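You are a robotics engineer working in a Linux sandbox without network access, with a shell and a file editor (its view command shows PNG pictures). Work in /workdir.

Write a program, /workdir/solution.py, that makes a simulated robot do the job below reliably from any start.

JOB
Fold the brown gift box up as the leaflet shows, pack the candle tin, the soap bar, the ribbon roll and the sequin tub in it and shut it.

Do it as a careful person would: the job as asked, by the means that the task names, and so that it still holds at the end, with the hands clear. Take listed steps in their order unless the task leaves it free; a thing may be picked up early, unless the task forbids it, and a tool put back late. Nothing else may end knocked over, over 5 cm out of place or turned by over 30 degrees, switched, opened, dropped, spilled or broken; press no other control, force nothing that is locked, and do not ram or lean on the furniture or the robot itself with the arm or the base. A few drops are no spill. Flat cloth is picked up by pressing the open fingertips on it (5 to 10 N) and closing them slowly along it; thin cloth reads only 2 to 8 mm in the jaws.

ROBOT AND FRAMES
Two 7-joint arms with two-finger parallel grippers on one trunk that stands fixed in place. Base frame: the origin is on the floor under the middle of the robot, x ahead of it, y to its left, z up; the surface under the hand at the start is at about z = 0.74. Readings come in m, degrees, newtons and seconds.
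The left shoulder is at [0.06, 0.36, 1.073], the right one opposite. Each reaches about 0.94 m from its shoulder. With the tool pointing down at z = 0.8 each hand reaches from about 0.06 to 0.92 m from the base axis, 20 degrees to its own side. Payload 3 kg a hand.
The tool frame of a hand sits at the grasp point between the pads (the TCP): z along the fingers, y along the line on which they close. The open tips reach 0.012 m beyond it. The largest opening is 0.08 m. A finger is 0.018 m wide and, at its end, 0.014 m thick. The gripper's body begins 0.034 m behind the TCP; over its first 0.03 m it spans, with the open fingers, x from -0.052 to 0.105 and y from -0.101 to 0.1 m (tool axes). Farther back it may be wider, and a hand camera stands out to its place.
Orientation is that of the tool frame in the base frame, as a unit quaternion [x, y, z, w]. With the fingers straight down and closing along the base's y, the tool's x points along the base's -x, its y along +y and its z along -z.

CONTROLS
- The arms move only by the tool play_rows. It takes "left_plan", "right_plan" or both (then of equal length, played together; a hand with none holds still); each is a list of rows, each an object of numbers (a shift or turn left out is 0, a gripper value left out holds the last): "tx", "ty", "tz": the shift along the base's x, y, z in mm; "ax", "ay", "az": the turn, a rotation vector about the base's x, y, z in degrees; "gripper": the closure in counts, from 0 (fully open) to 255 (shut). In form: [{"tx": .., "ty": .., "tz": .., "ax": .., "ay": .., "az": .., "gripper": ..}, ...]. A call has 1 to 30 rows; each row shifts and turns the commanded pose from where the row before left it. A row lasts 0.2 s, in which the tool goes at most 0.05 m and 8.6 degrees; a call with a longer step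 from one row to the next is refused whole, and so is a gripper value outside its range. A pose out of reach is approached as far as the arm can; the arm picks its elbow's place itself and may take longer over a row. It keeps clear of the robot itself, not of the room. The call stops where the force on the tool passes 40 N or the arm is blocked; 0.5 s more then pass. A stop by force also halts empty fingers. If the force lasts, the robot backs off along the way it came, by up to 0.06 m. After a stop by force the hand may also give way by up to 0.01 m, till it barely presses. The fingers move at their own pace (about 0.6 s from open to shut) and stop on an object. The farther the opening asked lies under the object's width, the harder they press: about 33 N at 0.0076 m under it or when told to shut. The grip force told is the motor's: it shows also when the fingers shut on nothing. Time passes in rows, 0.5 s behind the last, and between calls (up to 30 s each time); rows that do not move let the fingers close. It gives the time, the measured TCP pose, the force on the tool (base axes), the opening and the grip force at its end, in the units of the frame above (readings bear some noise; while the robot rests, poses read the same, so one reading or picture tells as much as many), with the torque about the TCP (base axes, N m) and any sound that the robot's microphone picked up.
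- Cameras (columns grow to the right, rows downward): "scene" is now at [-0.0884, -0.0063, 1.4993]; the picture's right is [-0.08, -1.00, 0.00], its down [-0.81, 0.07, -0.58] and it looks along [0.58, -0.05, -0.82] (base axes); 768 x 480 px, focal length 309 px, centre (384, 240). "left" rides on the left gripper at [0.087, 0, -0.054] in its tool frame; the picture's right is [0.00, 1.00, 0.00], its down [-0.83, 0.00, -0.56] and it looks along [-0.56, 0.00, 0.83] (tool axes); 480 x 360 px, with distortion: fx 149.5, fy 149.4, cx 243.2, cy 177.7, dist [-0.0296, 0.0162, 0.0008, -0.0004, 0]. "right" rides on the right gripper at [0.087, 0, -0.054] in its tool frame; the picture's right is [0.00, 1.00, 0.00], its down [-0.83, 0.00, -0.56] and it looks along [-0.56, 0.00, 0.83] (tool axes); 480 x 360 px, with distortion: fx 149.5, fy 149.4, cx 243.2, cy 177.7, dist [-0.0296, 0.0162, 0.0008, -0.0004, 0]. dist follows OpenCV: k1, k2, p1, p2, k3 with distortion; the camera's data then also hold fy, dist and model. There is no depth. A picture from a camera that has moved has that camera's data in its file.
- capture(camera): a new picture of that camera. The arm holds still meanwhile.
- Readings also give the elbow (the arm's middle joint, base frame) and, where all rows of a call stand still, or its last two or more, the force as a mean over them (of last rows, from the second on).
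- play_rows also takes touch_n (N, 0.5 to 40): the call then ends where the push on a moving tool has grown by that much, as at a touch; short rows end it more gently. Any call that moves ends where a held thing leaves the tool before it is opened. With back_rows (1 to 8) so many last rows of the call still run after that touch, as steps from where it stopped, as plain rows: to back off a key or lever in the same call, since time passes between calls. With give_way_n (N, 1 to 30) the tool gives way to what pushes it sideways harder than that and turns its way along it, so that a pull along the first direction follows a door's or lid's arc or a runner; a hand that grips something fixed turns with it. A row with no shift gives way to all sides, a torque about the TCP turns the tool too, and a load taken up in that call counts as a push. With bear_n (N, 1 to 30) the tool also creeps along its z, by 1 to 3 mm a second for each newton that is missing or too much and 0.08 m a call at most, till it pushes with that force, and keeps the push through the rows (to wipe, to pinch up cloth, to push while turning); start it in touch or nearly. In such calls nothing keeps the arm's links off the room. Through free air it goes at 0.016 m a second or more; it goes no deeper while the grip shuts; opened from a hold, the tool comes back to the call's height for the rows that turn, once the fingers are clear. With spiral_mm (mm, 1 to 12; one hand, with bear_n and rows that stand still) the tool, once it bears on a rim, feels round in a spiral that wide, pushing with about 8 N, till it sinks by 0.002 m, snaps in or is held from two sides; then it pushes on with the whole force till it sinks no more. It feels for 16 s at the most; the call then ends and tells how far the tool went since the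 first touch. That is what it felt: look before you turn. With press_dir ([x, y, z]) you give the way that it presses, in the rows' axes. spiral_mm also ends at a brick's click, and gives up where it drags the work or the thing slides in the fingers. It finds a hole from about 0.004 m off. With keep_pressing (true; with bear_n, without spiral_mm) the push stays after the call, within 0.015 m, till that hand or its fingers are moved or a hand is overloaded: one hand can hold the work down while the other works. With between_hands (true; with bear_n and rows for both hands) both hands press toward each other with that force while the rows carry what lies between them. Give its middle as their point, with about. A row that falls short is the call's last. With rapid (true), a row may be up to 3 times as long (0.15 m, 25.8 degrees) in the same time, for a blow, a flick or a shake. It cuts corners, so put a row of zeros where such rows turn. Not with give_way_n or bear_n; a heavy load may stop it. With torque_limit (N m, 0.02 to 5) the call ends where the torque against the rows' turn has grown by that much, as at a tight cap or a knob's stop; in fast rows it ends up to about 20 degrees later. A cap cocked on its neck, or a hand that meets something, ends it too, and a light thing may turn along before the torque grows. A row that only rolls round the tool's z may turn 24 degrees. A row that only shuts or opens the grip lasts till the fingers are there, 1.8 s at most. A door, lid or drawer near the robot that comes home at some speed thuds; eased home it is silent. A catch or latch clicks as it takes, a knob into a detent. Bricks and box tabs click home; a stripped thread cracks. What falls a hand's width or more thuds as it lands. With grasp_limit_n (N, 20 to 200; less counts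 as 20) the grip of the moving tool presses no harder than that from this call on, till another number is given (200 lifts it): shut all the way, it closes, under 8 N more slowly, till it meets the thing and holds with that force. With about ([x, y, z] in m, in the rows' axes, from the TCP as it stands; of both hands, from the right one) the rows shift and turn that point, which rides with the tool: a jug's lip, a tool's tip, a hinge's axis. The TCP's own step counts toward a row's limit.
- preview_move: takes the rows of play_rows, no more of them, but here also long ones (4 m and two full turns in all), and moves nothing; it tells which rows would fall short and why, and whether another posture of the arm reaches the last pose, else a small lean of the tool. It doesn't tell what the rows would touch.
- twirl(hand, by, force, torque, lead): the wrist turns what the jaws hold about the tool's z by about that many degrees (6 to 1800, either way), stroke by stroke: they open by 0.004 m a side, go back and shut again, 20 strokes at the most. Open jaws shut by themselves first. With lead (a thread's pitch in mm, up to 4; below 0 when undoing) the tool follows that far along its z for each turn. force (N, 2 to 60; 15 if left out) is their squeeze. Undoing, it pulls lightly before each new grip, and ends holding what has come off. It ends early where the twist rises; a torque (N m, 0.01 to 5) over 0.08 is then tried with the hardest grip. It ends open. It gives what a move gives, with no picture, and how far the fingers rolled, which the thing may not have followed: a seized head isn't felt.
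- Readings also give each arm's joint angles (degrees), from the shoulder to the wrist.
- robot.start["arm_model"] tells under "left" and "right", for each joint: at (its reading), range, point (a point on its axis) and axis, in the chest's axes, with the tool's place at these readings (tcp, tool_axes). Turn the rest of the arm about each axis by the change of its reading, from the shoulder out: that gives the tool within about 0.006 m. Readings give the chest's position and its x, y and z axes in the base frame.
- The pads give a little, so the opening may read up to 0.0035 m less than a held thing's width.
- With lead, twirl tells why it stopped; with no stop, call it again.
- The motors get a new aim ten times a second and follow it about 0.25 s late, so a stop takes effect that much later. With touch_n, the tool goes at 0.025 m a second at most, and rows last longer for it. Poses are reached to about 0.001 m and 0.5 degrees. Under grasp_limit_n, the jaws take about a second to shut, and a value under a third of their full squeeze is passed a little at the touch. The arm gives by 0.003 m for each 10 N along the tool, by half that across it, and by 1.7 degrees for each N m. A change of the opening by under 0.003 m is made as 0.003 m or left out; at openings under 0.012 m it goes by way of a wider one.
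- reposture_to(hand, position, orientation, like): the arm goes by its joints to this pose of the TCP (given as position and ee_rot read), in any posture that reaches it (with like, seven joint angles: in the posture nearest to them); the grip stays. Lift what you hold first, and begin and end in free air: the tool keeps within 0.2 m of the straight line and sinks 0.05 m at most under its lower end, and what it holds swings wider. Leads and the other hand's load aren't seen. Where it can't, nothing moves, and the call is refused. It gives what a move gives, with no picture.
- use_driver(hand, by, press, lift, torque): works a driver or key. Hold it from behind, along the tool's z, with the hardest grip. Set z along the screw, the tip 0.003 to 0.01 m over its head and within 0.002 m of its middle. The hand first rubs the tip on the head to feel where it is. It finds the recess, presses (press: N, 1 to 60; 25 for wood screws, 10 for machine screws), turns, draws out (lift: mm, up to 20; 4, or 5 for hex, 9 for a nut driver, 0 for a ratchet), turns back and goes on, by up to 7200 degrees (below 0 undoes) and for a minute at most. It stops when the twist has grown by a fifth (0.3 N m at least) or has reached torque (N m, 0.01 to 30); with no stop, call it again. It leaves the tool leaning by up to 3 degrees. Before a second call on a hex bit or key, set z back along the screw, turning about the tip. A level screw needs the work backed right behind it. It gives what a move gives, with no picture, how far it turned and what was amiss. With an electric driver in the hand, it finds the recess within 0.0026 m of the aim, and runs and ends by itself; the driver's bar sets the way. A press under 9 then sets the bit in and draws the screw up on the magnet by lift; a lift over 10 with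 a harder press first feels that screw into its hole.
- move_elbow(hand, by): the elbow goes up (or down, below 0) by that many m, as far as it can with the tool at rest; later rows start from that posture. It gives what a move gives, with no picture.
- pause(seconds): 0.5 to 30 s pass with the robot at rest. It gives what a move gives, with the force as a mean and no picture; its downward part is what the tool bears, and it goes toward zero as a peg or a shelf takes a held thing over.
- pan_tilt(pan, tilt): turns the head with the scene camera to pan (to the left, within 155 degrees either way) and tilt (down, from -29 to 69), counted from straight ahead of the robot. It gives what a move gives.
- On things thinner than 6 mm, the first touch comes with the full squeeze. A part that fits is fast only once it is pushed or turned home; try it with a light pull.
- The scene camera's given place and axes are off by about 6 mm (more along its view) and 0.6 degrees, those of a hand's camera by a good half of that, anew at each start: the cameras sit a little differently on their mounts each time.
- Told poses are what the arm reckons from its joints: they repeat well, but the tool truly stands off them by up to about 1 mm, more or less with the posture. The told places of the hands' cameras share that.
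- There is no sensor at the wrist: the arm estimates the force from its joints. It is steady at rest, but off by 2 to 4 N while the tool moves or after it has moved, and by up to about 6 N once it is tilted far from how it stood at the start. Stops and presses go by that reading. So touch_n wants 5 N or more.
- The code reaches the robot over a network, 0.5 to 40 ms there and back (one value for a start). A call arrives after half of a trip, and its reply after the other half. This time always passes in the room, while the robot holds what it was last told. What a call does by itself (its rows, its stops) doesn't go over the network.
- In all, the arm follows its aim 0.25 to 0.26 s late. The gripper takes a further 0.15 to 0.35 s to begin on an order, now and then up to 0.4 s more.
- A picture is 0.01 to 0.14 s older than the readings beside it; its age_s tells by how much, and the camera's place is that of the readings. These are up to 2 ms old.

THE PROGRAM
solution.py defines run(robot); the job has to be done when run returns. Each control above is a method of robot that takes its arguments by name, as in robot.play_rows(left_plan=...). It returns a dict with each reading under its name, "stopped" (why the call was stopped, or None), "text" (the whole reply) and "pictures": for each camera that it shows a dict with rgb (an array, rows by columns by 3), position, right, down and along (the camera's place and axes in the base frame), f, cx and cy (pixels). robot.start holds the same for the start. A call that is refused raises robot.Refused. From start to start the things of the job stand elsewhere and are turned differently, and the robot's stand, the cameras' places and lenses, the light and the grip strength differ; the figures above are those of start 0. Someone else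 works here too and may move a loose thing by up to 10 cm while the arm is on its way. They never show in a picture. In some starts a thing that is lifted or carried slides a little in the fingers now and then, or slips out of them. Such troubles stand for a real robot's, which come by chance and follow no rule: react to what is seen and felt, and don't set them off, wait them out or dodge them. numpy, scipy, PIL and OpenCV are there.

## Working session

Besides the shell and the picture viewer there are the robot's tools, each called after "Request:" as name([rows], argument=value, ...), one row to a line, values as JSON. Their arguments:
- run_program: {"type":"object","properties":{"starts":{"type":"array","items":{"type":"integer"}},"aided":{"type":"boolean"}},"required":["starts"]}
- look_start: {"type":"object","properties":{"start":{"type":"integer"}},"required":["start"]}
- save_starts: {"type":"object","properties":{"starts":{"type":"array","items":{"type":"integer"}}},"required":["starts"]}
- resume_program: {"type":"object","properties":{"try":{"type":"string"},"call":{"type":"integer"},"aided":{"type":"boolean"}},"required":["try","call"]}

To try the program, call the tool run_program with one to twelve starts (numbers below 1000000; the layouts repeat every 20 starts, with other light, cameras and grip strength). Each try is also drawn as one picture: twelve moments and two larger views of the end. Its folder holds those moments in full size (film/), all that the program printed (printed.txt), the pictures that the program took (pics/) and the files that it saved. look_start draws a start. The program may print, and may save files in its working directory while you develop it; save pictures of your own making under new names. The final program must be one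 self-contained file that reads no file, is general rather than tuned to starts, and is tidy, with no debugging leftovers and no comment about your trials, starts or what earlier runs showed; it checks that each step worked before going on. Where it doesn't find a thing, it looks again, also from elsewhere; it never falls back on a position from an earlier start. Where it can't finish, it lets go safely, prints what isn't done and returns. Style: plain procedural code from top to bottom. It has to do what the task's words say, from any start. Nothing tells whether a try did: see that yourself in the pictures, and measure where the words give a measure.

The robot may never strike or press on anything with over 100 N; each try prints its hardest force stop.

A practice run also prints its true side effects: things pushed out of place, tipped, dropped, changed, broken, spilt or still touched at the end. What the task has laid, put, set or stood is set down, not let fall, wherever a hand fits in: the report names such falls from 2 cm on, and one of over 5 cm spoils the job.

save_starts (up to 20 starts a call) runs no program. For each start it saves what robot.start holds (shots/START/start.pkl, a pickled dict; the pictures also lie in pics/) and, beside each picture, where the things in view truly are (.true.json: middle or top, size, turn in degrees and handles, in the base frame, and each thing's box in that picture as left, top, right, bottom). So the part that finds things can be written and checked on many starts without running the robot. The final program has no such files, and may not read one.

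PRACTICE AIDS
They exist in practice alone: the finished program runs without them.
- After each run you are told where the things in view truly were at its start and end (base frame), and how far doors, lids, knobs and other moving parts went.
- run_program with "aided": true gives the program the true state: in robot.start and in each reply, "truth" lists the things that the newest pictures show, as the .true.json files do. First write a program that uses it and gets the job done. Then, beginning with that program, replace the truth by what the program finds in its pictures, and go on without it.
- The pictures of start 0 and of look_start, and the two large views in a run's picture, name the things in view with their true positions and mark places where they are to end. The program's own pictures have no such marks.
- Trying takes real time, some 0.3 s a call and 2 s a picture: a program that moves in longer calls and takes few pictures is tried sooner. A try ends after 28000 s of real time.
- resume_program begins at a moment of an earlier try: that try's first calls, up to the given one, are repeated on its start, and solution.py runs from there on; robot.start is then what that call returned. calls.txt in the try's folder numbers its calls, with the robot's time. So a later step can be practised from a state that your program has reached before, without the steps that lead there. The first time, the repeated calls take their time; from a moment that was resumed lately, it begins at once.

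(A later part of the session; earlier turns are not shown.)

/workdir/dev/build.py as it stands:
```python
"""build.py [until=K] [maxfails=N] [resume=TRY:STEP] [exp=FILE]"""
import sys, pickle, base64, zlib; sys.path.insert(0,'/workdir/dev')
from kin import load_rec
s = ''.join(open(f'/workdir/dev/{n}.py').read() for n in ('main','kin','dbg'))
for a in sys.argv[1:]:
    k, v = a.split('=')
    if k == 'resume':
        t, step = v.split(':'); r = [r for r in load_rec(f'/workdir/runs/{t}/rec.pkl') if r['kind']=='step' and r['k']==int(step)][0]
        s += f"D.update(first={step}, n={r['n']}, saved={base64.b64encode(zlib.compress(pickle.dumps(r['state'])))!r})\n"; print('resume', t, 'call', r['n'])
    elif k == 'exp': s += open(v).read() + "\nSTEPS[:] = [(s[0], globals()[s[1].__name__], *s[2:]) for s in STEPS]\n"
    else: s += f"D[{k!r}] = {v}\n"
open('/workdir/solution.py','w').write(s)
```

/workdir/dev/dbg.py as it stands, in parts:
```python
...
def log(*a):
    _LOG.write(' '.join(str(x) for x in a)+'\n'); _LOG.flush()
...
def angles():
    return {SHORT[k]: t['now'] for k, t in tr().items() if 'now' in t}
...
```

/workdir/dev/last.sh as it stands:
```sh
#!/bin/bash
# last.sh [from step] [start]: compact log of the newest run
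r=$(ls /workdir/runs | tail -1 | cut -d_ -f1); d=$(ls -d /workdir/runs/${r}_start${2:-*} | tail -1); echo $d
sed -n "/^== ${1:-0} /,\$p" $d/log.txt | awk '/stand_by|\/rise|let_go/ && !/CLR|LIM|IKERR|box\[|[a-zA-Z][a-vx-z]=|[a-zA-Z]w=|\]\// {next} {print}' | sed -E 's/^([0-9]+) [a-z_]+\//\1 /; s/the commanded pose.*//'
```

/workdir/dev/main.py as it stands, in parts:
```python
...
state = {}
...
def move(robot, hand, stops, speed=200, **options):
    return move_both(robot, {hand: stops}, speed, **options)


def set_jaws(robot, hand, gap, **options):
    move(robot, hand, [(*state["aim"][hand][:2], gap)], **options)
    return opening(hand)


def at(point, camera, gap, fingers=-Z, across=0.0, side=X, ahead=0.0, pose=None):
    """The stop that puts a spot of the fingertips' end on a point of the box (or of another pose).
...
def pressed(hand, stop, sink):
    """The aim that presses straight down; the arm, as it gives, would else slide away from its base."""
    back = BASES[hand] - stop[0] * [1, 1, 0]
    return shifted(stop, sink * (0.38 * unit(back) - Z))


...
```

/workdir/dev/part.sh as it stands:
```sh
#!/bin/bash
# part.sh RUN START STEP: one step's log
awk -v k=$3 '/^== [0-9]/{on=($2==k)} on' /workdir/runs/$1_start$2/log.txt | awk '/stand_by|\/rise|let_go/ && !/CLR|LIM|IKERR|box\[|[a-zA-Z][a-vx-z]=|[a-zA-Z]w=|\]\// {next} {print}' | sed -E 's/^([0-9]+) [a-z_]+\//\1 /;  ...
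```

Request:
run_program(starts=[7,4], aided=true)

```text
start 7: the program ran to its end; ended at 623 s after 370 calls; force stops 0; side effects: none; picture: runs/072_start7/film.png
truly, at the start (base frame, m): brown gift box middle [0.684, -0.043, 0.741], turned -17.0 degrees; candle tin middle [0.677, -0.326, 0.753], turned 0.0 degrees; brown gift box inside top [0.685, -0.041, 0.743], turned -17.0 degrees; soap bar middle [0.706, -0.418, 0.752], turned -162.0 degrees; ribbon roll middle [0.677, 0.436, 0.75], turned 160.0 degrees; sequin tub middle [0.639, 0.35, 0.752], turned 156.0 degrees; brown gift box inner wall middle [0.631, -0.212, 0.741], turned to -0.0 degrees (shut 90.0, open 0.0); brown gift box wall top middle [0.64, -0.184, 0.741], turned to -0.0 degrees (shut 90.0, open 0.0); brown gift box left front ear middle [0.532, -0.118, 0.741], turned to -0.0 degrees (shut 90.0, open 0.0); brown gift box front wall middle [0.649, -0.155, 0.741], turned to -0.0 degrees (shut 90.0, open 0.0); brown gift box left lid wing middle [0.647, 0.215, 0.741], turned to 0.0 degrees (shut 90.0, open 0.0); brown gift box left back ear middle [0.602, 0.106, 0.741], turned to 0.0 degrees (shut 90.0, open 0.0); brown gift box right front ear middle [0.766, -0.192, 0.741], turned to -0.0 degrees (shut 90.0, open 0.0); brown gift box left side middle [0.567, -0.006, 0.741], turned to 0.0 degrees (shut 90.0, open 0.0); brown gift box lid middle [0.754, 0.178, 0.741], turned to 0.0 degrees (shut 90.0, open 0.0); brown gift box back wall middle [0.72, 0.07, 0.741], turned to -0.0 degrees (shut 90.0, open 0.0)
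truly, at the end (base frame, m): brown gift box middle [0.628, -0.06, 0.741], turned -2.0 degrees; candle tin middle [0.602, -0.427, 0.753], turned 0.0 degrees; brown gift box inside top [0.628, -0.059, 0.743], turned -2.0 degrees; soap bar middle [0.706, -0.418, 0.752], turned -162.0 degrees; ribbon roll middle [0.677, 0.436, 0.75], turned 160.0 degrees; sequin tub middle [0.602, 0.51, 0.752], turned 156.0 degrees; brown gift box left back ear middle [0.519, 0.055, 0.768], turned to -34.5 degrees (shut 90.0, open 0.0); brown gift box wall top middle [0.626, -0.149, 0.796], turned to 69.6 degrees (shut 90.0, open 0.0); brown gift box back wall middle [0.632, 0.058, 0.741], turned to -0.0 degrees (shut 90.0, open 0.0); brown gift box inner wall middle [0.626, -0.145, 0.771], turned to 108.6 degrees (shut 90.0, open 0.0); brown gift box front wall middle [0.626, -0.152, 0.768], turned to 89.8 degrees (shut 90.0, open 0.0); brown gift box left side middle [0.532, -0.058, 0.768], turned to 90.1 degrees (shut 90.0, open 0.0); brown gift box right side middle [0.725, -0.063, 0.768], turned to 89.9 degrees (shut 90.0, open 0.0); brown gift box lid middle [0.635, 0.171, 0.741], turned to -0.0 degrees (shut 90.0, open 0.0); brown gift box left lid wing middle [0.523, 0.178, 0.742], turned to 0.0 degrees (shut 90.0, open 0.0); brown gift box right back ear middle [0.744, 0.049, 0.768], turned to -32.0 degrees (shut 90.0, open 0.0)
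truly, parts that move: brown gift box inner wall turns from 90 (shut) to 0 (open) degrees: -0 at the start, -0 to 110.5 on the way, 108.6 at the end; brown gift box wall top turns from 90 (shut) to 0 (open) degrees: -0 at the start, -0 to 97.3 on the way, 69.6 at the end; brown gift box left front ear turns from 90 (shut) to 0 (open) degrees: -0 at the start, -66.3 to 155.4 on the way, 89.6 at the end; brown gift box front wall turns from 90 (shut) to 0 (open) degrees: -0 at the start, -0 to 90 on the way, 89.8 at the end; brown gift box left lid wing turns from 90 (shut) to 0 (open) degrees: 0 at the start, 0 to 0 on the way, 0 at the end; brown gift box left back ear turns from 90 (shut) to 0 (open) degrees: 0 at the start, -66.2 to 0 on the way, -34.5 at the end; brown gift box right front ear turns from 90 (shut) to 0 (open) degrees: -0 at the start, -63.3 to 156.9 on the way, 89.6 at the end; brown gift box left side turns from 90 (shut) to 0 (open) degrees: 0 at the start, -0.6 to 157.2 on the way, 90.1 at the end

start 4: the program ran to its end; ended at 687 s after 395 calls; force stops 1, the hardest at 48 N; side effects: none; picture: runs/072_start4/film.png
truly, at the start (base frame, m): brown gift box middle [0.457, 0.024, 0.741], turned -7.0 degrees; candle tin middle [0.36, -0.366, 0.753], turned -93.0 degrees; brown gift box inside top [0.457, 0.025, 0.743], turned -7.0 degrees; soap bar middle [0.527, -0.313, 0.752], turned 30.0 degrees; ribbon roll middle [0.61, 0.442, 0.75], turned 130.0 degrees; sequin tub middle [0.311, 0.468, 0.752], turned -167.0 degrees; gift box leaflet middle [0.731, -0.039, 0.873], turned -95.0 degrees; brown gift box right front ear middle [0.565, -0.108, 0.741], turned to -0.0 degrees (shut 90.0, open 0.0); brown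 gift box right lid wing middle [0.597, 0.243, 0.741], turned to 0.0 degrees (shut 90.0, open 0.0); brown gift box inner wall middle [0.435, -0.153, 0.741], turned to -0.0 degrees (shut 90.0, open 0.0); brown gift box lid flap middle [0.498, 0.361, 0.741], turned to 0.0 degrees (shut 90.0, open 0.0); brown gift box wall top middle [0.439, -0.123, 0.741], turned to -0.0 degrees (shut 90.0, open 0.0); brown gift box lid middle [0.484, 0.253, 0.741], turned to 0.0 degrees (shut 90.0, open 0.0); brown gift box front wall middle [0.442, -0.094, 0.741], turned to -0.0 degrees (shut 90.0, open 0.0); brown gift box right side middle [0.579, 0.009, 0.741], turned to 0.0 degrees (shut 90.0, open 0.0); brown gift box right back ear middle [0.593, 0.126, 0.741], turned to 0.0 degrees (shut 90.0, open 0.0)
truly, at the end (base frame, m): brown gift box middle [0.371, 0.0, 0.742], turned 1.0 degrees; candle tin middle [0.36, -0.366, 0.753], turned -93.0 degrees; brown gift box inside top [0.371, 0.001, 0.743], turned 1.0 degrees; soap bar middle [0.529, -0.361, 0.752], turned 90.0 degrees; ribbon roll middle [0.612, 0.511, 0.75], turned 130.0 degrees; sequin tub middle [0.359, 0.511, 0.752], turned -167.0 degrees; brown gift box wall top middle [0.372, -0.089, 0.795], turned to 89.7 degrees (shut 90.0, open 0.0); brown gift box front wall middle [0.372, -0.092, 0.768], turned to 89.5 degrees (shut 90.0, open 0.0); brown gift box inner wall middle [0.372, -0.085, 0.768], turned to 89.5 degrees (shut 90.0, open 0.0); brown gift box lid flap middle [0.365, 0.339, 0.742], turned to 0.1 degrees (shut 90.0, open 0.0); brown gift box lid middle [0.367, 0.231, 0.741], turned to 0.1 degrees (shut 90.0, open 0.0); brown gift box left lid wing middle [0.273, 0.233, 0.762], turned to 86.0 degrees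 (shut 90.0, open 0.0); brown gift box right lid wing middle [0.479, 0.236, 0.742], turned to 0.1 degrees (shut 90.0, open 0.0); brown gift box right side middle [0.467, 0.001, 0.768], turned to 89.2 degrees (shut 90.0, open 0.0); brown gift box left side middle [0.274, -0.002, 0.768], turned to 89.3 degrees (shut 90.0, open 0.0); brown gift box back wall middle [0.369, 0.118, 0.742], turned to -0.1 degrees (shut 90.0, open 0.0)
truly, parts that move: brown gift box right front ear turns from 90 (shut) to 0 (open) degrees: -0 at the start, -69.4 to 156.5 on the way, 89.6 at the end; brown gift box right lid wing turns from 90 (shut) to 0 (open) degrees: 0 at the start, 0 to 0.1 on the way, 0.1 at the end; brown gift box inner wall turns from 90 (shut) to 0 (open) degrees: -0 at the start, -0 to 110.8 on the way, 89.5 at the end; brown gift box lid flap turns from 90 (shut) to 0 (open) degrees: 0 at the start, 0 to 0.1 on the way, 0.1 at the end; brown gift box wall top turns from 90 (shut) to 0 (open) degrees: -0 at the start, -0 to 97.1 on the way, 89.7 at the end; brown gift box lid turns from 90 (shut) to 0 (open) degrees: 0 at the start, 0 to 0.2 on the way, 0.1 at the end; brown gift box front wall turns from 90 (shut) to 0 (open) degrees: -0 at the start, -0 to 90.1 on the way, 89.5 at the end; brown gift box right side turns from 90 (shut) to 0 (open) degrees: 0 at the start, 0 to 158.2 on the way, 89.2 at the end
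```

```bash
cd /workdir; dev/brief.sh
```

```text
## 072_start4
== 7 fold_side -1
   139 pinch t=219 r [-118.9 -72.3 90.7] F[-2.1 -0.4 -0.3] w=33.9 (hold F[1.4 -0.2 0.8]) CLR 6 5.6 5.8
   !! ['the left forearm leant on something, up to 24 N', 'stopped in row 3 (left hand): the force on the tool passed its limit at
   == TROUBLE a hand met something
   140 set_jaws t=219 l [27.7 71.2 15.0] F[1.0 0.3 0.3] w=79.6 CLR 4 5.6 5.8
   !! ['the left forearm leant on something, up to 5 N']
   141 rise t=221 l [26.7 69.9 76.9] F[-2.1 -1.4 0.0] w=79.6 CLR -14 5.7 5.7
   !! ['the left forearm leant on something, up to 4 N', 'stopped in row 3 (left hand): the arm was blocked (arm near the other arm
   144 stand_by t=225 r [-6.4 -230.8 139.4] F[-0.5 -0.0 0.9] w=80.0 LIM 0 r6 IKERR 9
   144 stand_by t=225 r [-6.4 -230.8 139.4] F[-0.5 -0.0 0.9] w=80.0 LIM 0 r6 IKERR 9
   !! ['right hand out of reach, approached as far as the arm can: row 7 (row 7: joint 6, 7 at its end (1 is at the shoulder); shor
   146 stand_by t=228 l [19.1 364.9 161.6] F[2.0 0.4 0.1] w=79.6 r [-6.0 -210.1 138.1] F[-1.1 1.1 -0.4] w=80.0 LIM 0 r6 IKERR 28
   146 stand_by t=228 l [19.1 364.9 161.6] F[2.0 0.4 0.1] w=79.6 r [-6.0 -210.1 138.1] F[-1.1 1.1 -0.4] w=80.0 LIM 0 r6 IKERR 28
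   !! ['right hand out of reach, approached as far as the arm can: row 1 (row 1: joint 6, 7 at its end (1 is at the shoulder); shor
== 11 fold_near_wing
   == FAILED
   == FAILED
   == FAILED
== end {top: 89.7, fw: 89.5, in: 89.5, Rfe: 89.6, Lfe: 89.6, flap: 0.1, lid: 0.1, Lw: 86.0, Rw: 0.1, Rs: 89.2, Ls: 89.3, bw: -0.1} shares CLR {'7': (-14, '5.7', '5.7')}
## 072_start7
== 6 fold_side 1
   == FAILED
== 7 fold_side -1
   track moved 6.4 pose [636.9 -60.9 -2.9] err [4.3 -0.8 -1.1] Rbe=-32 Rfe=-32
   == TROUBLE the box has moved
   track moved 7.8 pose [631.8 -59.6 -1.6] err [0.4 -0.4 0.1] Rfe=-32
== 9 roll_front_wall
   == FAILED
   301 rise t=511 l [-61.5 109.0 79.4] F[1.2 0.9 1.3] w=79.6 CLR -5 8.18 5.8
   !! ['left hand out of reach, approached as far as the arm can: row 3 (row 3: the arm would meet the other arm; short by 0.037 m
   == FAILED
   365 rise t=621 l [-57.3 105.4 80.0] F[0.5 -0.1 -0.1] w=79.6 CLR -5 8.18 5.8
   !! ['left hand out of reach, approached as far as the arm can: row 2 (row 2: the arm would meet the other arm; short by 0.012 m
== end {Lbe: -34.5, top: 69.6, bw: -0.0, in: 108.6, Rfe: 89.6, fw: 89.8, Ls: 90.1, Lfe: 89.6, Rs: 89.9, lid: -0.0, Lw: 0.0, Rbe: -32.0} shares CLR {'9': (-5, '8.18', '5.8')}
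```

```bash
cd /workdir; dev/part.sh 072 4 7 | head -22; grep -E "set_elbow" runs/072_start4/log.txt | sed -n 11,16p | cut -c1-220; dev/part.sh 072 4 11 | head -36;  dev/part.sh 072 7 9 | sed -n 30,52p
```

```text
== 7 fold_side -1
118 stand_by l [18.5 369.8 162.5] F[0.3 -0.2 0.3] w=79.6 LIM 6 l4
119 stand_by r [0.7 -239.4 142.4] F[-2.1 -1.5 0.8] w=79.6 LIM 5 r4
120 stand_by l [19.3 299.3 162.1] F[0.4 0.3 -0.1] w=79.6 r [-0.2 -169.0 141.3] F[-0.8 -0.6 0.0] w=79.6 LIM 6 l4
  track moved 0.8 pose [367.6 0.8 -1.0] err [-0.2 -0.1 0.1] Rfe=-37 Rs=87
125 hold l [24.9 70.6 23.3] F[0.1 0.4 1.3] w=79.6 LIM 7 l4
126 hold l [25.1 70.1 14.8] F[-0.8 -0.2 23.5] w=79.6
127 hold_box l [25.1 70.1 14.8] F[-1.4 -2.4 26.0] w=79.6
  track moved 0.2 pose [367.6 0.6 -1.0] err [0.2 -0.5 0.1] Rbe=-37 Rfe=-37 Rs=87
129 set_jaws r [0.1 -170.7 142.3] F[0.6 0.4 0.0] w=0.0
130 lift_edge r [-172.3 -70.9 19.3] F[-1.7 -1.0 0.4] w=0.0 LIM 3 r4
131 lift_edge r [-171.7 -69.9 4.6] F[0.9 -1.4 2.0] w=0.0 LIM 7 r4
132 lift_edge r [-161.8 -70.3 4.8] F[-4.8 -0.9 0.6] w=0.0
133 lift_edge r [-160.1 -70.9 4.6] F[-8.6 -2.2 1.6] w=0.0
134 lift_edge r [-159.2 -71.7 4.6] F[-9.5 -2.2 2.5] w=0.0
135 lift_edge r [-132.5 -71.6 49.5] F[-3.6 -0.8 -1.5] w=0.0 (hold F[3.1 -0.6 23.5]) Ls=60 box[2.7 0.9 0.8] LIM 5 r4
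136 crease r [-66.7 -71.1 28.8] F[-4.0 1.2 10.1] w=0.0 Lbe=-68 Lfe=-68 Ls=158 CLR 13 8.18 8.19 LIM 5 r4
137 crease r [-66.7 -71.1 28.8] F[-4.1 1.2 9.9] w=0.0 CLR 12 8.18 8.19
138 crease r [-120.0 -71.9 90.8] F[-0.9 -0.8 -1.6] w=0.0 Lbe=-38 Lfe=-38 Ls=93 CLR 20 8.18 8.19 LIM 4 r4
139 pinch r [-118.9 -72.3 90.7] F[-2.1 -0.4 -0.3] w=33.9 (hold F[1.4 -0.2 0.8]) CLR 6 5.6 5.8
  !! ['the left forearm leant on something, up to 24 N', 'stopped in row 3 (left hand): the force on the tool passed its limit at 48 N 
== TROUBLE a hand met something
121 stand_by/set_elbow t=185 left [14.0 -17.2 -4.3 167.0 -2.5 30.3 -78.9] -> [14.2 -17.2 -4.6 167.0 -2.3 30.3 -79.3] [-0.3 -0.2 0.0]
122 stand_by/set_elbow t=185 right [32.2 -9.3 -0.2 163.4 0.0 26.1 -57.2] -> [32.2 -9.3 -0.2 163.4 0.0 26.1 -57.2] [0.0 0.7 -0.5]
147 stand_by/set_elbow t=229 left [-29.7 -21.0 34.4 167.4 23.0 31.7 -24.5] -> [-31.6 -21.4 36.6 167.3 24.7 32.1 -25.5] [0.0 -0.2 0.1]
148 stand_by/set_elbow t=233 right [-31.6 20.0 66.5 140.1 147.8 -32.7 -208.8] -> [27.8 -13.7 -1.1 170.1 5.1 20.6 -67.3] [-0.2 -0.5 0.5]
170 stand_by/set_elbow t=280 left [-11.2 -19.0 25.0 167.1 15.0 30.9 -90.2] -> [5.3 -17.7 5.6 167.4 2.9 30.1 -81.7] [0.5 -0.4 0.3]
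171 stand_by/set_elbow t=282 right [66.6 -10.3 -38.0 161.9 -13.7 27.3 -48.9] -> [33.4 -8.7 -1.9 162.6 -0.9 26.1 -57.8] [-0.2 -0.3 0.3]
== 11 fold_near_wing
290 stand_by l [20.3 369.7 162.1] F[0.7 0.1 1.3] w=79.6 LIM 6 l4
291 stand_by r [-0.8 -240.8 142.3] F[1.7 -0.2 -0.4] w=80.0 LIM 5 r4
292 stand_by l [20.5 300.8 161.9] F[0.3 0.2 0.8] w=79.6 r [0.1 -170.5 142.2] F[-1.2 -0.9 0.2] w=80.0 LIM 6 l4
  track moved 2.1 pose [371.3 -1.9 0.5] err [1.5 -0.8 0.4]
297 hold l [0.1 292.5 25.6] F[1.7 -0.4 -0.4] w=79.6 LIM 4 l4
298 hold l [-0.1 292.8 17.5] F[5.8 -4.3 31.5] w=79.6
299 hold_box l [-0.1 292.7 17.5] F[3.8 -4.3 25.4] w=79.6
  track moved 0.5 pose [371.4 -1.5 0.5] err [1.6 -0.3 0.4]
301 set_jaws r [1.9 -169.5 142.2] F[-2.2 -1.3 0.1] w=0.0
302 lift_edge r [-158.7 217.3 19.4] F[-0.0 -1.9 1.4] w=0.0 CLR 11 8.25 8.19
303 lift_edge r [-159.0 217.0 4.6] F[0.5 -1.9 0.6] w=0.0 CLR 10 8.25 8.19
304 lift_edge r [-149.1 217.2 5.2] F[-5.1 -2.4 1.5] w=0.0 CLR 12 8.25 8.19
305 lift_edge r [-148.9 217.2 5.2] F[-6.9 -2.0 0.0] w=0.0 CLR 11 8.25 8.19
306 lift_edge r [-128.9 215.8 42.3] F[-6.9 0.3 0.5] w=0.0 Lw=57 CLR 7 8.25 8.19
307 crease r [-76.3 215.8 33.3] F[-8.6 -7.7 20.5] w=0.0 Lw=141 CLR 16 8.25 8.21
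308 crease r [-76.3 215.8 33.2] F[-8.5 -7.6 20.3] w=0.0 CLR 19 8.25 8.21
309 crease r [-115.5 214.7 90.3] F[-1.8 -0.6 0.0] w=0.0 CLR 22 8.25 8.21
310 pinch r [-92.0 215.9 43.3] F[-1.8 -3.0 6.1] w=55.4 CLR 19 8.23 8.19
311 set_jaws r [-92.8 215.6 41.0] F[-1.1 -2.4 1.3] w=0.4 CLR 21 8.25 8.21
312 set_jaws r [-94.5 215.7 40.9] F[-4.3 -3.4 1.3] w=39.8 CLR 20 8.25 8.21
314 stand_by r [-0.0 -238.7 142.3] F[-1.6 -1.9 0.0] w=80.0 LIM 5 r4
315 stand_by l [21.3 370.1 162.4] F[0.9 -0.5 -0.3] w=79.6 Lw=84 LIM 6 l4
316 stand_by l [20.9 300.4 162.8] F[0.4 1.1 0.5] w=79.6 r [0.4 -168.8 142.4] F[1.1 -0.6 -0.5] w=80.0 LIM 5 l4
  track moved 1.1 pose [372.2 -1.4 0.7] err [1.3 -0.4 0.1] Lw=84
== FAILED
321 set_jaws l [20.2 300.0 162.8] F[0.0 0.4 2.2] w=79.6 LIM 6 l4
322 rise l [20.2 300.0 162.8] F[0.1 0.4 2.2] w=79.6 LIM 6 l4
== 11 fold_near_wing
325 stand_by l [20.5 370.2 161.6] F[0.4 -0.1 0.8] w=79.6 LIM 5 l4
326 stand_by r [-0.5 -239.6 142.4] F[-0.2 1.3 0.9] w=80.0 LIM 6 r4
327 stand_by l [19.5 299.5 161.2] F[1.1 0.8 1.9] w=79.6 r [0.7 -169.4 142.1] F[-1.7 -1.6 0.1] w=80.0 LIM 5 l4
  track moved 0.3 pose [372.2 -1.2 0.8] err [1.4 -0.1 0.0] Lw=84
332 hold l [-0.4 292.9 25.2] F[3.4 -1.0 0.9] w=79.6 LIM 4 l4
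333 hold l [-0.8 292.6 17.5] F[7.5 -3.2 33.9] w=79.6
334 hold_box l [-0.8 292.5 17.6] F[6.3 -0.7 23.6] w=79.6
280 roll_front_wall r [31.0 -81.3 51.6] F[-0.9 -1.3 6.8] w=36.0 fw=86 in=28 top=90
281 roll_front_wall r [30.5 -79.6 43.6] F[0.3 1.6 3.6] w=33.3 fw=88 in=36 top=97
282 roll_front_wall r [30.9 -78.1 37.1] F[0.3 2.9 4.5] w=31.1 in=45
283 roll_front_wall r [31.2 -78.7 31.7] F[1.3 2.3 2.3] w=28.6 in=55
284 seat_tabs r [29.4 -84.8 30.3] F[-1.4 6.7 -2.4] w=16.3 in=92 top=77
285 set_jaws r [29.8 -88.3 29.7] F[0.7 1.7 -3.1] w=9.2 fw=90 in=109 top=71
286 seat_tabs r [30.7 -90.5 23.5] F[4.3 4.4 17.6] w=13.9 top=70
287 seat_tabs r [30.2 -86.6 32.7] F[0.7 -0.5 -0.6] w=32.5
288 seat_tabs r [31.0 -89.1 30.9] F[3.1 1.5 -0.8] w=11.6
289 set_jaws r [30.8 -89.0 31.1] F[2.4 1.6 -1.0] w=9.2 in=110
290 seat_tabs r [30.6 -90.6 23.7] F[5.5 6.4 18.4] w=13.9 in=109
291 seat_tabs r [30.2 -86.8 32.4] F[1.2 0.6 -1.0] w=31.5
292 seat_tabs r [29.9 -87.2 29.9] F[0.3 3.7 -2.7] w=13.8 in=102 top=72
293 set_jaws r [29.9 -89.4 29.9] F[2.8 1.7 -1.5] w=9.2 in=110 top=70
294 seat_tabs r [30.5 -90.8 23.6] F[4.0 3.9 18.4] w=13.9 in=109
295 seat_tabs r [30.2 -87.6 32.7] F[0.4 -1.1 -1.3] w=31.6 box[-2.8 -0.5 -1.0]
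296 seat_tabs r [30.1 -87.6 29.4] F[0.6 5.4 -3.0] w=13.4 in=103
297 set_jaws r [30.3 -89.7 29.5] F[1.5 2.0 -2.6] w=9.2 Ls=90 in=110
298 seat_tabs r [30.2 -90.9 23.6] F[0.9 2.2 20.3] w=13.8 in=109
299 seat_tabs r [30.0 -88.1 32.1] F[1.2 0.0 -1.8] w=31.6
== FAILED
301 rise l [-61.5 109.0 79.4] F[1.2 0.9 1.3] w=79.6 CLR -5 8.18 5.8
  !! ['left hand out of reach, approached as far as the arm can: row 3 (row 3: the arm would meet the other arm; short by 0.037 m and 0.0 degrees)']
```

```bash
cd /workdir; for r in "068 10" "069 0" "069 7" "071 7" "071 13" "072 4"; do echo "# $r"; dev/part.sh $r 9 | grep -E "track|seat_tabs|click|box\[" | tail -n +2 | cut -c1-120; done; echo; dev/part.sh 072 7 9 | grep -E "track|box\[" | head -6
```

```text
# 068 10
  track moved 0.8 pose [449.6 13.3 180.8] err [1.0 -0.0 0.1] Lfe=88 Rbe=-38
233 seat_tabs l [31.5 -89.0 30.3] F[0.4 0.1 0.7] w=11.6 (hold F[0.2 1.8 2.0]) fw=90 in=108 top=70
235 seat_tabs l [33.0 -91.5 23.8] F[1.0 -1.9 32.2] w=13.2 in=108 box[-1.2 2.3 0.2]
236 seat_tabs l [32.0 -85.8 31.4] F[0.4 -0.4 1.7] w=32.1
237 seat_tabs l [32.5 -89.1 29.6] F[0.2 1.2 -0.4] w=12.4 box[-1.1 0.2 0.1]
239 seat_tabs l [33.9 -92.7 24.1] F[-1.0 -4.9 30.3] w=11.9 in=108 box[-0.0 5.3 0.2]
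240 seat_tabs l [32.9 -86.6 31.4] F[-0.4 -0.4 -0.3] w=32.1 box[-0.8 2.0 0.2]
241 seat_tabs l [32.5 -89.1 29.1] F[-1.6 0.7 1.1] w=12.4
243 seat_tabs l [33.7 -92.5 21.7] F[0.1 -2.7 27.9] w=13.2 Lfe=90 in=89 top=90 box[-0.0 5.7 0.2]
  !! ['heard: click, click']
244 seat_tabs l [33.3 -87.1 30.3] F[-0.5 -1.4 1.7] w=32.4 box[0.6 2.3 -0.2]
# 069 0
  track moved 0.3 pose [358.8 -4.8 -0.0] err [0.7 -0.7 -0.0] Lbe=-38 Lfe=88 Rfe=87
203 lift_edge r [0.5 -222.9 65.9] F[1.7 -7.4 2.5] w=54.5 (hold F[0.5 5.4 26.3]) fw=13 in=14 top=18 box[-1.0 3.3 0.2] LIM
226 seat_tabs r [32.3 -80.1 28.4] F[-0.7 -0.9 1.0] w=23.5 (hold F[-0.1 -1.1 2.3]) in=64
227 seat_tabs l [-56.6 106.7 15.3] F[-0.4 4.2 25.3] w=79.9
228 seat_tabs r [31.1 -86.5 30.1] F[0.7 3.5 0.5] w=13.9 (hold F[-0.2 -2.4 23.7]) in=101 top=72 box[-2.0 0.3 -0.4]
230 seat_tabs r [32.5 -89.3 23.8] F[4.6 3.1 31.7] w=13.4
231 seat_tabs r [31.4 -86.3 31.0] F[0.3 -1.3 0.4] w=32.4
232 seat_tabs r [31.4 -88.2 28.8] F[-0.1 -1.8 0.9] w=11.5 (hold F[-0.5 0.2 9.0]) in=104 top=75 CLR 24 8.25 8.10
234 seat_tabs r [32.2 -90.9 21.9] F[1.7 -2.7 22.6] w=13.2 in=89 top=90 box[-1.7 -2.0 -0.5]
  !! ['heard: click, click']
235 seat_tabs r [31.3 -85.9 31.3] F[-0.2 -0.5 0.3] w=32.4
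# 069 7
  track moved 0.1 pose [625.9 -59.7 -4.7] err [-0.2 -0.8 0.1] Lbe=-35 Rfe=87
265 seat_tabs r [29.9 -85.8 30.4] F[-0.4 3.4 -1.9] w=17.2 in=90 top=79 CLR 24 8.25 8.10
267 seat_tabs r [31.1 -90.5 21.6] F[3.4 2.3 16.2] w=13.4 in=91 top=89
  !! ['heard: click, click']
268 seat_tabs r [31.1 -86.3 32.3] F[0.7 -0.7 -1.0] w=32.3
# 071 7
  track moved 1.6 pose [632.0 -58.1 -1.5] err [0.3 -0.7 0.0] Lfe=88 Rfe=87 Rs=86
  track moved 0.4 pose [632.2 -58.0 -1.6] err [0.5 -0.6 -0.0] Lbe=-36 Lfe=88 Rfe=87
231 seat_tabs r [30.5 -85.1 30.7] F[-1.4 6.1 -1.8] w=16.0 Rfe=90 fw=89 in=93 top=76 CLR 24 8.25 8.10
233 seat_tabs r [31.7 -90.2 21.8] F[1.2 0.7 16.0] w=13.6 in=93 top=88
  !! ['heard: click, click']
234 seat_tabs r [32.1 -85.9 33.7] F[0.3 0.4 -1.4] w=32.5
# 071 13
  track moved 0.5 pose [494.6 -24.8 -1.2] err [0.1 -0.0 0.1] Lbe=-38 Lfe=88
236 seat_tabs r [30.9 -86.6 29.8] F[-0.6 2.9 -0.8] w=13.3 fw=89 in=103 top=71
238 seat_tabs r [32.3 -89.6 24.0] F[3.4 2.3 24.4] w=13.3 in=109
239 seat_tabs r [31.6 -85.6 32.0] F[0.4 0.2 -0.3] w=32.2
240 seat_tabs r [31.9 -86.7 29.4] F[-0.1 2.7 -2.7] w=13.0 in=104
242 seat_tabs r [32.2 -87.6 23.7] F[0.2 3.7 23.1] w=14.0 in=102 top=71
243 seat_tabs r [32.6 -85.4 32.2] F[2.0 0.5 0.9] w=32.2 fw=88 in=88 top=68
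244 seat_tabs r [32.2 -87.6 29.0] F[2.6 0.8 -2.4] w=13.0 fw=90 in=104 top=70
246 seat_tabs r [32.7 -87.5 23.7] F[0.7 4.2 25.1] w=14.6 in=101 top=72
247 seat_tabs r [32.2 -84.4 32.0] F[1.5 2.8 1.3] w=31.7 fw=88 in=88 top=68
248 seat_tabs r [32.4 -88.4 28.4] F[0.7 0.7 0.6] w=11.7 (hold F[-0.6 -0.3 3.4]) fw=90 in=109 top=69 CLR 24 8.25 8.10
250 seat_tabs r [32.8 -92.2 22.0] F[1.9 0.1 23.7] w=13.0 in=89 top=90 box[-0.3 -2.8 -0.4]
  !! ['heard: click, click']
251 seat_tabs r [32.5 -86.2 31.4] F[0.3 -0.4 -0.4] w=32.0 box[-0.1 -0.3 0.1]
# 072 4
  track moved 0.4 pose [368.5 2.1 -0.0] err [-0.1 -0.6 0.2] Lbe=-41 Rfe=88
233 lift_edge r [-0.9 -225.4 65.5] F[0.0 -5.3 1.8] w=55.0 fw=14 in=14 top=17 box[-0.3 2.2 0.1]
255 seat_tabs r [30.3 -87.1 29.8] F[-2.8 3.4 -3.1] w=12.9 (hold F[-0.1 0.4 24.6]) in=105 top=70 CLR 24 8.25 8.10
257 seat_tabs r [32.1 -90.7 23.7] F[0.7 -2.7 27.4] w=13.3 in=109 box[0.1 -0.6 -0.2]
258 seat_tabs r [30.5 -86.6 31.9] F[-1.4 -0.2 -0.6] w=32.4
259 seat_tabs r [30.8 -88.7 28.7] F[-0.7 -0.3 -2.2] w=12.1 (hold F[-0.2 -0.5 2.1]) CLR 23 8.25 8.10
261 seat_tabs r [32.2 -90.9 21.8] F[2.0 -1.3 23.7] w=13.3 Lfe=90 Ls=89 in=90 top=90 box[2.4 -2.6 0.1]
  !! ['heard: click, click']
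262 seat_tabs r [31.6 -86.3 32.1] F[-1.7 1.1 -1.1] w=32.4

  track moved 1.6 pose [630.7 -58.0 -1.2] err [0.3 -0.7 0.3] Lfe=88 Rfe=88
  track moved 2.9 pose [632.4 -58.7 -0.7] err [2.1 -1.4 0.7] Lbe=-35 Lfe=88 Rfe=88
262 lift_edge r [-0.5 -226.3 65.7] F[1.0 -7.5 -1.0] w=54.6 fw=15 in=13 top=14 box[-1.7 1.6 -0.4]
295 seat_tabs r [30.2 -87.6 32.7] F[0.4 -1.1 -1.3] w=31.6 box[-2.8 -0.5 -1.0]
  track moved 4.8 pose [629.2 -59.1 -1.5] err [0.5 -1.0 0.2] in=109 top=70
  track moved 1.8 pose [630.5 -59.1 -1.2] err [1.8 -0.8 0.3] Lbe=-35 in=109 top=70
```

```bash
cd /workdir; cat dev/kin.py | head -70
```

```text
import numpy as np, pickle
from scipy.spatial.transform import Rotation
DH = [(0,333,0),(0,0,-90),(0,316,90),(82.5,0,90),(-82.5,384,-90),(0,0,90),(88,0,90)]
LIM = np.radians([[-164,164],[-99,99],[-164,164],[6,174],[-164,164],[-33,179],[-209,119]])
SG = np.array([1,1,1,-1,1,-1,1]); OFF = np.radians([0,0,0,0,0,180,45])
MIR = np.diag([1.,-1,1])
def frames(q):
    T = np.eye(4); T[:3,3] = (60,-360,740); out = []
    for (a,d,al),t in zip(DH, SG*q+OFF):
        ca,sa = np.cos(np.radians(al)),np.sin(np.radians(al)); c,s = np.cos(t),np.sin(t)
        T = T@np.array([[c,-s,0,a],[s*ca,c*ca,-sa,-sa*d],[s*sa,c*sa,ca,ca*d],[0,0,0,1]]); out.append(T)
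    E = np.eye(4); E[:3,:3] = Rotation.from_euler('z',135,degrees=True).as_matrix(); E[2,3] = 207
    out.append(T@E); return out
def toR(h, p, R):
    return (p, R) if h=='right' else (MIR@p, MIR@R@MIR)
def fk(h, q):
    T = frames(q)[-1]; return toR(h, T[:3,3], T[:3,:3])
def jac(Ts):
    p = Ts[-1][:3,3]
    return np.array([[*np.cross(T[:3,2], p-T[:3,3])/1000, *T[:3,2]] for T in Ts[:7]]).T*SG
def load_rec(path):
    out = []
    with open(path,'rb') as f:
        while True:
            try: out.append(pickle.load(f))
            except Exception: return out
def ik(h, q, p, R, pull=0.0, Q0=np.radians([0,0,0,90,0,73,-45]), iters=6):
    p, R = toR(h, p, R); q = q.copy()
    for i in range(iters):
        Ts = frames(q); J = jac(Ts)
        e = np.r_[(p-Ts[-1][:3,3])/1000, Rotation.from_matrix(R@Ts[-1][:3,:3].T).as_rotvec()]
        if i and np.abs(e).max() < 1e-4: break
        P = J.T@np.linalg.inv(J@J.T+1e-4*np.eye(6))
        dq = P@e
        if i == 0: dq += (np.eye(7)-P@J)@(Q0-q)*pull
        q = np.clip(q+dq, LIM[:,0], LIM[:,1])
    return q, np.linalg.norm(e[:3])*1000
def seg(a,b,r,n): return [(*(np.array(a)+(np.array(b)-np.array(a))*t), r) for t in np.linspace(0,1,n)]
SPH = {
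 2: seg((0,0,-200),(0,0,-60),58,4)+seg((82,0,0),(82,55,0),56,2),
 3: seg((0,0,0),(0,0,55),56,2)+seg((-82,70,0),(-82,120,0),56,2),
 4: seg((0,0,-260),(0,10,-200),55,3)+seg((0,45,-160),(0,88,-70),36,4)+seg((0,85,-30),(0,75,5),45,2),
 5: seg((0,0,5),(45,0,5),48,2)+seg((88,-10,0),(88,40,0),44,3),
 7: seg((0,0,-170),(0,0,-125),44,3)+seg((0,-78,-58),(0,78,-58),23,8)+seg((0,-78,-82),(0,78,-82),24,8)+seg((-34,-70,-60),(-34,70,-60),19,7)+seg((50,0,-80),(88,0,-68),18,3)+seg((0,0,0),(0,0,-25),16,2),
}
SPH = {k: np.array(v,float) for k,v in SPH.items()}
def spheres(h, q):
    Ts = frames(q); P = np.vstack([S[:,:3]@Ts[k][:3,:3].T+Ts[k][:3,3] for k,S in SPH.items()])
    return (P if h=='right' else P@MIR)
RAD = np.concatenate([S[:,3] for S in SPH.values()]); NAME = [f'{k+1}.{i}' for k,S in SPH.items() for i in range(len(S))]
def clearance(ql, qr):
    A, B = spheres('left', ql), spheres('right', qr)
    D = np.linalg.norm(A[:,None]-B[None],axis=2)-RAD[:,None]-RAD[None]
    i, j = np.unravel_index(D.argmin(), D.shape)
    return D[i,j], NAME[i], NAME[j]
```

```bash
cd /workdir; cat > /tmp/e.py <<'E'
def A(tag):
    a = angles(); log('   ', tag, {k: a.get(k) for k in ('fw','top','in')}, round(sum(a.get(k,0) for k in ('fw','top','in')),1))
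def seat_tabs(robot, hand):
    state["clicks"] = 0
    move(robot, hand, [at((32, -94.5 + gap / 2, 22 - gap / 3), -X, gap) for gap in np.repeat((28, 24, 20, 16, 12), 2)], speed=30); A('rise')
    set_jaws(robot, hand, 0); A('squeeze')
    press = [pressed(hand, at((32, y, 10), -X, 13), sink) for y, sink in ((-92, -7), (-92.5, 3), (-94.5, 5), (-91, 10))]
    move(robot, hand, press + press[-1:] * 4, speed=10); A('press')
    for y, sink, gap in ((-88.5, 3, 24), (-88.5, 0, 24), (-88.5, -3, 24), (-88.5, 3, 24), (-88.5, 7, 24), (-88.5, 12, 24)):
        move(robot, hand, [pressed(hand, at((32, y, 10), -X, gap), sink)] * 3, speed=10); A((y, sink, gap))
    move(robot, hand, [at((32, -86, 20), -X, 32)] * 4, speed=30); A('off')
    raise Enough
E
python3 dev/build.py resume=072_start7:9 exp=/tmp/e.py
```

```text
resume 072_start7 call 245
```

Request:
resume_program(try="072_start7", call=245, aided=true)

```text
start 7: the program ran to its end; ended at 487 s after 51 calls; force stops 0; side effects: fair box is still touched; fair box lid is still touched; picture: runs/073_start7/film.png
truly, at the start (base frame, m): brown gift box middle [0.684, -0.043, 0.741], turned -17.0 degrees; candle tin middle [0.677, -0.326, 0.753], turned 0.0 degrees; brown gift box inside top [0.685, -0.041, 0.743], turned -17.0 degrees; soap bar middle [0.706, -0.418, 0.752], turned -162.0 degrees; ribbon roll middle [0.677, 0.436, 0.75], turned 160.0 degrees; sequin tub middle [0.639, 0.35, 0.752], turned 156.0 degrees; brown gift box inner wall middle [0.631, -0.212, 0.741], turned to -0.0 degrees (shut 90.0, open 0.0); brown gift box wall top middle [0.64, -0.184, 0.741], turned to -0.0 degrees (shut 90.0, open 0.0); brown gift box left front ear middle [0.532, -0.118, 0.741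], turned to -0.0 degrees (shut 90.0, open 0.0); brown gift box front wall middle [0.649, -0.155, 0.741], turned to -0.0 degrees (shut 90.0, open 0.0); brown gift box left lid wing middle [0.647, 0.215, 0.741], turned to 0.0 degrees (shut 90.0, open 0.0); brown gift box left back ear middle [0.602, 0.106, 0.741], turned to 0.0 degrees (shut 90.0, open 0.0); brown gift box right front ear middle [0.766, -0.192, 0.741], turned to -0.0 degrees (shut 90.0, open 0.0); brown gift box left side middle [0.567, -0.006, 0.741], turned to 0.0 degrees (shut 90.0, open 0.0); brown gift box lid middle [0.754, 0.178, 0.741], turned to 0.0 degrees (shut 90.0, open 0.0); brown gift box back wall middle [0.72, 0.07, 0.741], turned to -0.0 degrees (shut 90.0, open 0.0)
truly, at the end (base frame, m): brown gift box middle [0.631, -0.058, 0.742], turned -1.0 degrees; candle tin middle [0.602, -0.427, 0.753], turned 0.0 degrees; brown gift box inside top [0.631, -0.057, 0.743], turned -1.0 degrees; soap bar middle [0.706, -0.418, 0.752], turned -162.0 degrees; sequin tub middle [0.602, 0.51, 0.752], turned 156.0 degrees; brown gift box inner wall middle [0.629, -0.143, 0.771], turned to 108.6 degrees (shut 90.0, open 0.0); brown gift box front wall middle [0.628, -0.15, 0.768], turned to 89.8 degrees (shut 90.0, open 0.0); brown gift box wall top middle [0.628, -0.147, 0.796], turned to 69.6 degrees (shut 90.0, open 0.0); brown gift box left back ear middle [0.52, 0.057, 0.768], turned to -34.6 degrees (shut 90.0, open 0.0); brown gift box back wall middle [0.633, 0.06, 0.741], turned to -0.0 degrees (shut 90.0, open 0.0); brown gift box right side middle [0.727, -0.061, 0.768], turned to 90.0 degrees (shut 90.0, open 0.0); brown gift box left side middle [0.534, -0.056, 0.768], turned to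 90.2 degrees (shut 90.0, open 0.0); brown gift box lid middle [0.636, 0.173, 0.741], turned to 0.0 degrees (shut 90.0, open 0.0); brown gift box left lid wing middle [0.523, 0.179, 0.742], turned to 0.0 degrees (shut 90.0, open 0.0); brown gift box right back ear middle [0.745, 0.052, 0.768], turned to -32.0 degrees (shut 90.0, open 0.0); brown gift box right lid wing middle [0.749, 0.174, 0.742], turned to 0.1 degrees (shut 90.0, open 0.0)
truly, parts that move: brown gift box inner wall turns from 90 (shut) to 0 (open) degrees: -0 at the start, -0 to 109.2 on the way, 108.6 at the end; brown gift box wall top turns from 90 (shut) to 0 (open) degrees: -0 at the start, -0 to 97.2 on the way, 69.6 at the end; brown gift box left front ear turns from 90 (shut) to 0 (open) degrees: -0 at the start, -66.3 to 155.4 on the way, 89.6 at the end; brown gift box front wall turns from 90 (shut) to 0 (open) degrees: -0 at the start, -0 to 89.9 on the way, 89.8 at the end; brown gift box left lid wing turns from 90 (shut) to 0 (open) degrees: 0 at the start, 0 to 0 on the way, 0 at the end; brown gift box left back ear turns from 90 (shut) to 0 (open) degrees: 0 at the start, -66.2 to 0 on the way, -34.6 at the end; brown gift box right front ear turns from 90 (shut) to 0 (open) degrees: -0 at the start, -63.3 to 156.9 on the way, 89.6 at the end; brown gift box left side turns from 90 (shut) to 0 (open) degrees: 0 at the start, -0.6 to 157.2 on the way, 90.2 at the end
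```

```bash
cd /workdir; dev/last.sh 9 | tail -26 | cut -c1-150
```

```text
279 roll_front_wall t=463 r [31.0 -83.2 55.7] F[-0.1 -0.0 5.9] w=36.2 in=15 top=92
280 roll_front_wall t=464 r [31.3 -82.3 51.9] F[-0.4 -1.0 8.3] w=36.0 in=31 top=87
281 roll_front_wall t=465 r [30.4 -79.8 42.6] F[-1.5 1.5 3.9] w=33.5 fw=88 in=37 top=96
282 roll_front_wall t=466 r [30.9 -78.6 37.3] F[0.5 3.0 4.5] w=30.8 in=46
283 roll_front_wall t=468 r [30.9 -78.7 31.0] F[-0.2 1.6 2.2] w=30.9 in=54
284 seat_tabs t=470 r [29.2 -85.5 30.1] F[-1.2 6.8 -2.3] w=15.8 in=94 top=76 CLR 24 8.25 8.10
    rise {'fw': 89.0, 'top': 75.8, 'in': 94.4} 259.2
285 set_jaws t=472 r [30.2 -88.5 30.1] F[1.6 1.8 -4.3] w=9.2 fw=90 in=109 top=71
    squeeze {'fw': 89.9, 'top': 70.9, 'in': 109.2} 270.0
286 seat_tabs t=476 r [30.9 -90.3 23.7] F[0.6 4.2 18.5] w=14.1
    press {'fw': 89.9, 'top': 69.6, 'in': 108.9} 268.4
287 seat_tabs t=478 r [30.8 -90.4 23.8] F[-1.4 -2.1 6.6] w=24.1
    (-88.5, 3, 24) {'fw': 89.8, 'top': 69.6, 'in': 108.9} 268.3
288 seat_tabs t=479 r [30.7 -89.8 24.0] F[0.4 -1.4 1.4] w=24.1 top=70
    (-88.5, 0, 24) {'fw': 89.8, 'top': 69.5, 'in': 108.9} 268.2
289 seat_tabs t=480 r [31.2 -89.2 25.8] F[1.7 -0.3 -0.6] w=24.1
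    (-88.5, -3, 24) {'fw': 89.8, 'top': 69.5, 'in': 108.8} 268.1
290 seat_tabs t=482 r [31.0 -89.2 23.8] F[2.6 -1.1 6.4] w=24.1
    (-88.5, 3, 24) {'fw': 89.8, 'top': 69.6, 'in': 108.8} 268.2
291 seat_tabs t=483 r [31.1 -89.1 23.8] F[6.1 0.3 12.1] w=24.1
    (-88.5, 7, 24) {'fw': 89.8, 'top': 69.7, 'in': 108.7} 268.2
292 seat_tabs t=485 r [31.1 -89.1 23.7] F[3.8 0.7 21.7] w=24.1
    (-88.5, 12, 24) {'fw': 89.8, 'top': 69.7, 'in': 108.5} 268.0
293 seat_tabs t=487 r [30.6 -86.9 33.2] F[1.2 0.6 -1.6] w=32.1
    off {'fw': 89.8, 'top': 69.6, 'in': 108.6} 268.0
== end {'in': 108.6, 'Rfe': 89.6, 'fw': 89.8, 'top': 69.6, 'Lbe': -34.6, 'bw': -0.0, 'Lfe': 89.6, 'Rs': 90.0, 'Ls': 90.2, 'lid': 0.0, 'Lw': 0.0, 'Rbe'
```

```bash
cd /workdir; cat > /tmp/e.py <<'E'
def A(tag):
    a = angles(); log('   ', tag, {k: a.get(k) for k in ('fw','top','in')}, round(sum(a.get(k,0) for k in ('fw','top','in')),1))
def seat_tabs(robot, hand):
    state["clicks"] = 0
    move(robot, hand, [at((32, -94.5 + gap / 2, 22 - gap / 3), -X, gap) for gap in np.repeat((28, 24, 20, 16, 12), 2)], speed=30); A('rise')
    set_jaws(robot, hand, 0); A('squeeze')
    press = [pressed(hand, at((32, y, 10), -X, 13), sink) for y, sink in ((-92, -7), (-92.5, 3), (-94.5, 5), (-91, 10))]
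    move(robot, hand, press + press[-1:] * 4, speed=10); A('press')
    for y, sink, gap in ((-88.5, 0, 18), (-88.5, 0, 10.4), (-88.5, 3, 10.4), (-88.5, 7, 10.4), (-88.5, 12, 10.4), (-88.5, 3, 18), (-88.5, 3, 0), (-88.5, 7, 0), (-88.5, 12, 0), (-88.5, 12, 18)):
        move(robot, hand, [pressed(hand, at((32, y, 10), -X, gap), sink)] * 4, speed=10, grasp_limit_n=20); A((y, sink, gap))
    move(robot, hand, [at((32, -86, 20), -X, 32)] * 4, speed=30); A('off')
    raise Enough
E
python3 dev/build.py resume=072_start7:9 exp=/tmp/e.py
```

```text
resume 072_start7 call 245
```

Request:
resume_program(try="072_start7", call=245, aided=true)

```text
start 7: the program ran to its end; ended at 498 s after 55 calls; force stops 0; side effects: fair box is still touched; fair box lid is still touched; picture: runs/074_start7/film.png
truly, at the start (base frame, m): brown gift box middle [0.684, -0.043, 0.741], turned -17.0 degrees; candle tin middle [0.677, -0.326, 0.753], turned 0.0 degrees; brown gift box inside top [0.685, -0.041, 0.743], turned -17.0 degrees; soap bar middle [0.706, -0.418, 0.752], turned -162.0 degrees; ribbon roll middle [0.677, 0.436, 0.75], turned 160.0 degrees; sequin tub middle [0.639, 0.35, 0.752], turned 156.0 degrees; brown gift box inner wall middle [0.631, -0.212, 0.741], turned to -0.0 degrees (shut 90.0, open 0.0); brown gift box wall top middle [0.64, -0.184, 0.741], turned to -0.0 degrees (shut 90.0, open 0.0); brown gift box left front ear middle [0.532, -0.118, 0.741], turned to -0.0 degrees (shut 90.0, open 0.0); brown gift box front wall middle [0.649, -0.155, 0.741], turned to -0.0 degrees (shut 90.0, open 0.0); brown gift box left lid wing middle [0.647, 0.215, 0.741], turned to 0.0 degrees (shut 90.0, open 0.0); brown gift box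 left back ear middle [0.602, 0.106, 0.741], turned to 0.0 degrees (shut 90.0, open 0.0); brown gift box right front ear middle [0.766, -0.192, 0.741], turned to -0.0 degrees (shut 90.0, open 0.0); brown gift box left side middle [0.567, -0.006, 0.741], turned to 0.0 degrees (shut 90.0, open 0.0); brown gift box lid middle [0.754, 0.178, 0.741], turned to 0.0 degrees (shut 90.0, open 0.0); brown gift box back wall middle [0.72, 0.07, 0.741], turned to -0.0 degrees (shut 90.0, open 0.0)
truly, at the end (base frame, m): brown gift box middle [0.631, -0.058, 0.742], turned -1.0 degrees; candle tin middle [0.602, -0.427, 0.753], turned 0.0 degrees; brown gift box inside top [0.631, -0.056, 0.743], turned -1.0 degrees; soap bar middle [0.706, -0.418, 0.752], turned -162.0 degrees; sequin tub middle [0.602, 0.51, 0.752], turned 156.0 degrees; brown gift box inner wall middle [0.629, -0.143, 0.77], turned to 99.0 degrees (shut 90.0, open 0.0); brown gift box front wall middle [0.628, -0.15, 0.768], turned to 89.6 degrees (shut 90.0, open 0.0); brown gift box wall top middle [0.629, -0.146, 0.795], turned to 80.1 degrees (shut 90.0, open 0.0); brown gift box back wall middle [0.633, 0.06, 0.741], turned to -0.0 degrees (shut 90.0, open 0.0); brown gift box left back ear middle [0.52, 0.057, 0.768], turned to -34.6 degrees (shut 90.0, open 0.0); brown gift box right side middle [0.727, -0.06, 0.768], turned to 90.1 degrees (shut 90.0, open 0.0); brown gift box left side middle [0.534, -0.056, 0.768], turned to 90.2 degrees (shut 90.0, open 0.0); brown gift box lid middle [0.636, 0.173, 0.741], turned to 0.0 degrees (shut 90.0, open 0.0); brown gift box left lid wing middle [0.523, 0.179, 0.742], turned to 0.0 degrees (shut 90.0, open 0.0); brown gift box right back ear middle [0.745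, 0.053, 0.768], turned to -32.0 degrees (shut 90.0, open 0.0); brown gift box right lid wing middle [0.749, 0.174, 0.742], turned to 0.1 degrees (shut 90.0, open 0.0)
truly, parts that move: brown gift box inner wall turns from 90 (shut) to 0 (open) degrees: -0 at the start, -0 to 109.1 on the way, 99 at the end; brown gift box wall top turns from 90 (shut) to 0 (open) degrees: -0 at the start, -0 to 97.2 on the way, 80.1 at the end; brown gift box left front ear turns from 90 (shut) to 0 (open) degrees: -0 at the start, -0 to 89.7 on the way, 89.6 at the end; brown gift box front wall turns from 90 (shut) to 0 (open) degrees: -0 at the start, -0 to 90.2 on the way, 89.6 at the end; brown gift box left lid wing turns from 90 (shut) to 0 (open) degrees: 0 at the start, 0 to 0 on the way, 0 at the end; brown gift box left back ear turns from 90 (shut) to 0 (open) degrees: 0 at the start, -34.6 to 0 on the way, -34.6 at the end; brown gift box right front ear turns from 90 (shut) to 0 (open) degrees: -0 at the start, -0 to 89.7 on the way, 89.6 at the end; brown gift box left side turns from 90 (shut) to 0 (open) degrees: 0 at the start, 0 to 90.4 on the way, 90.2 at the end
```

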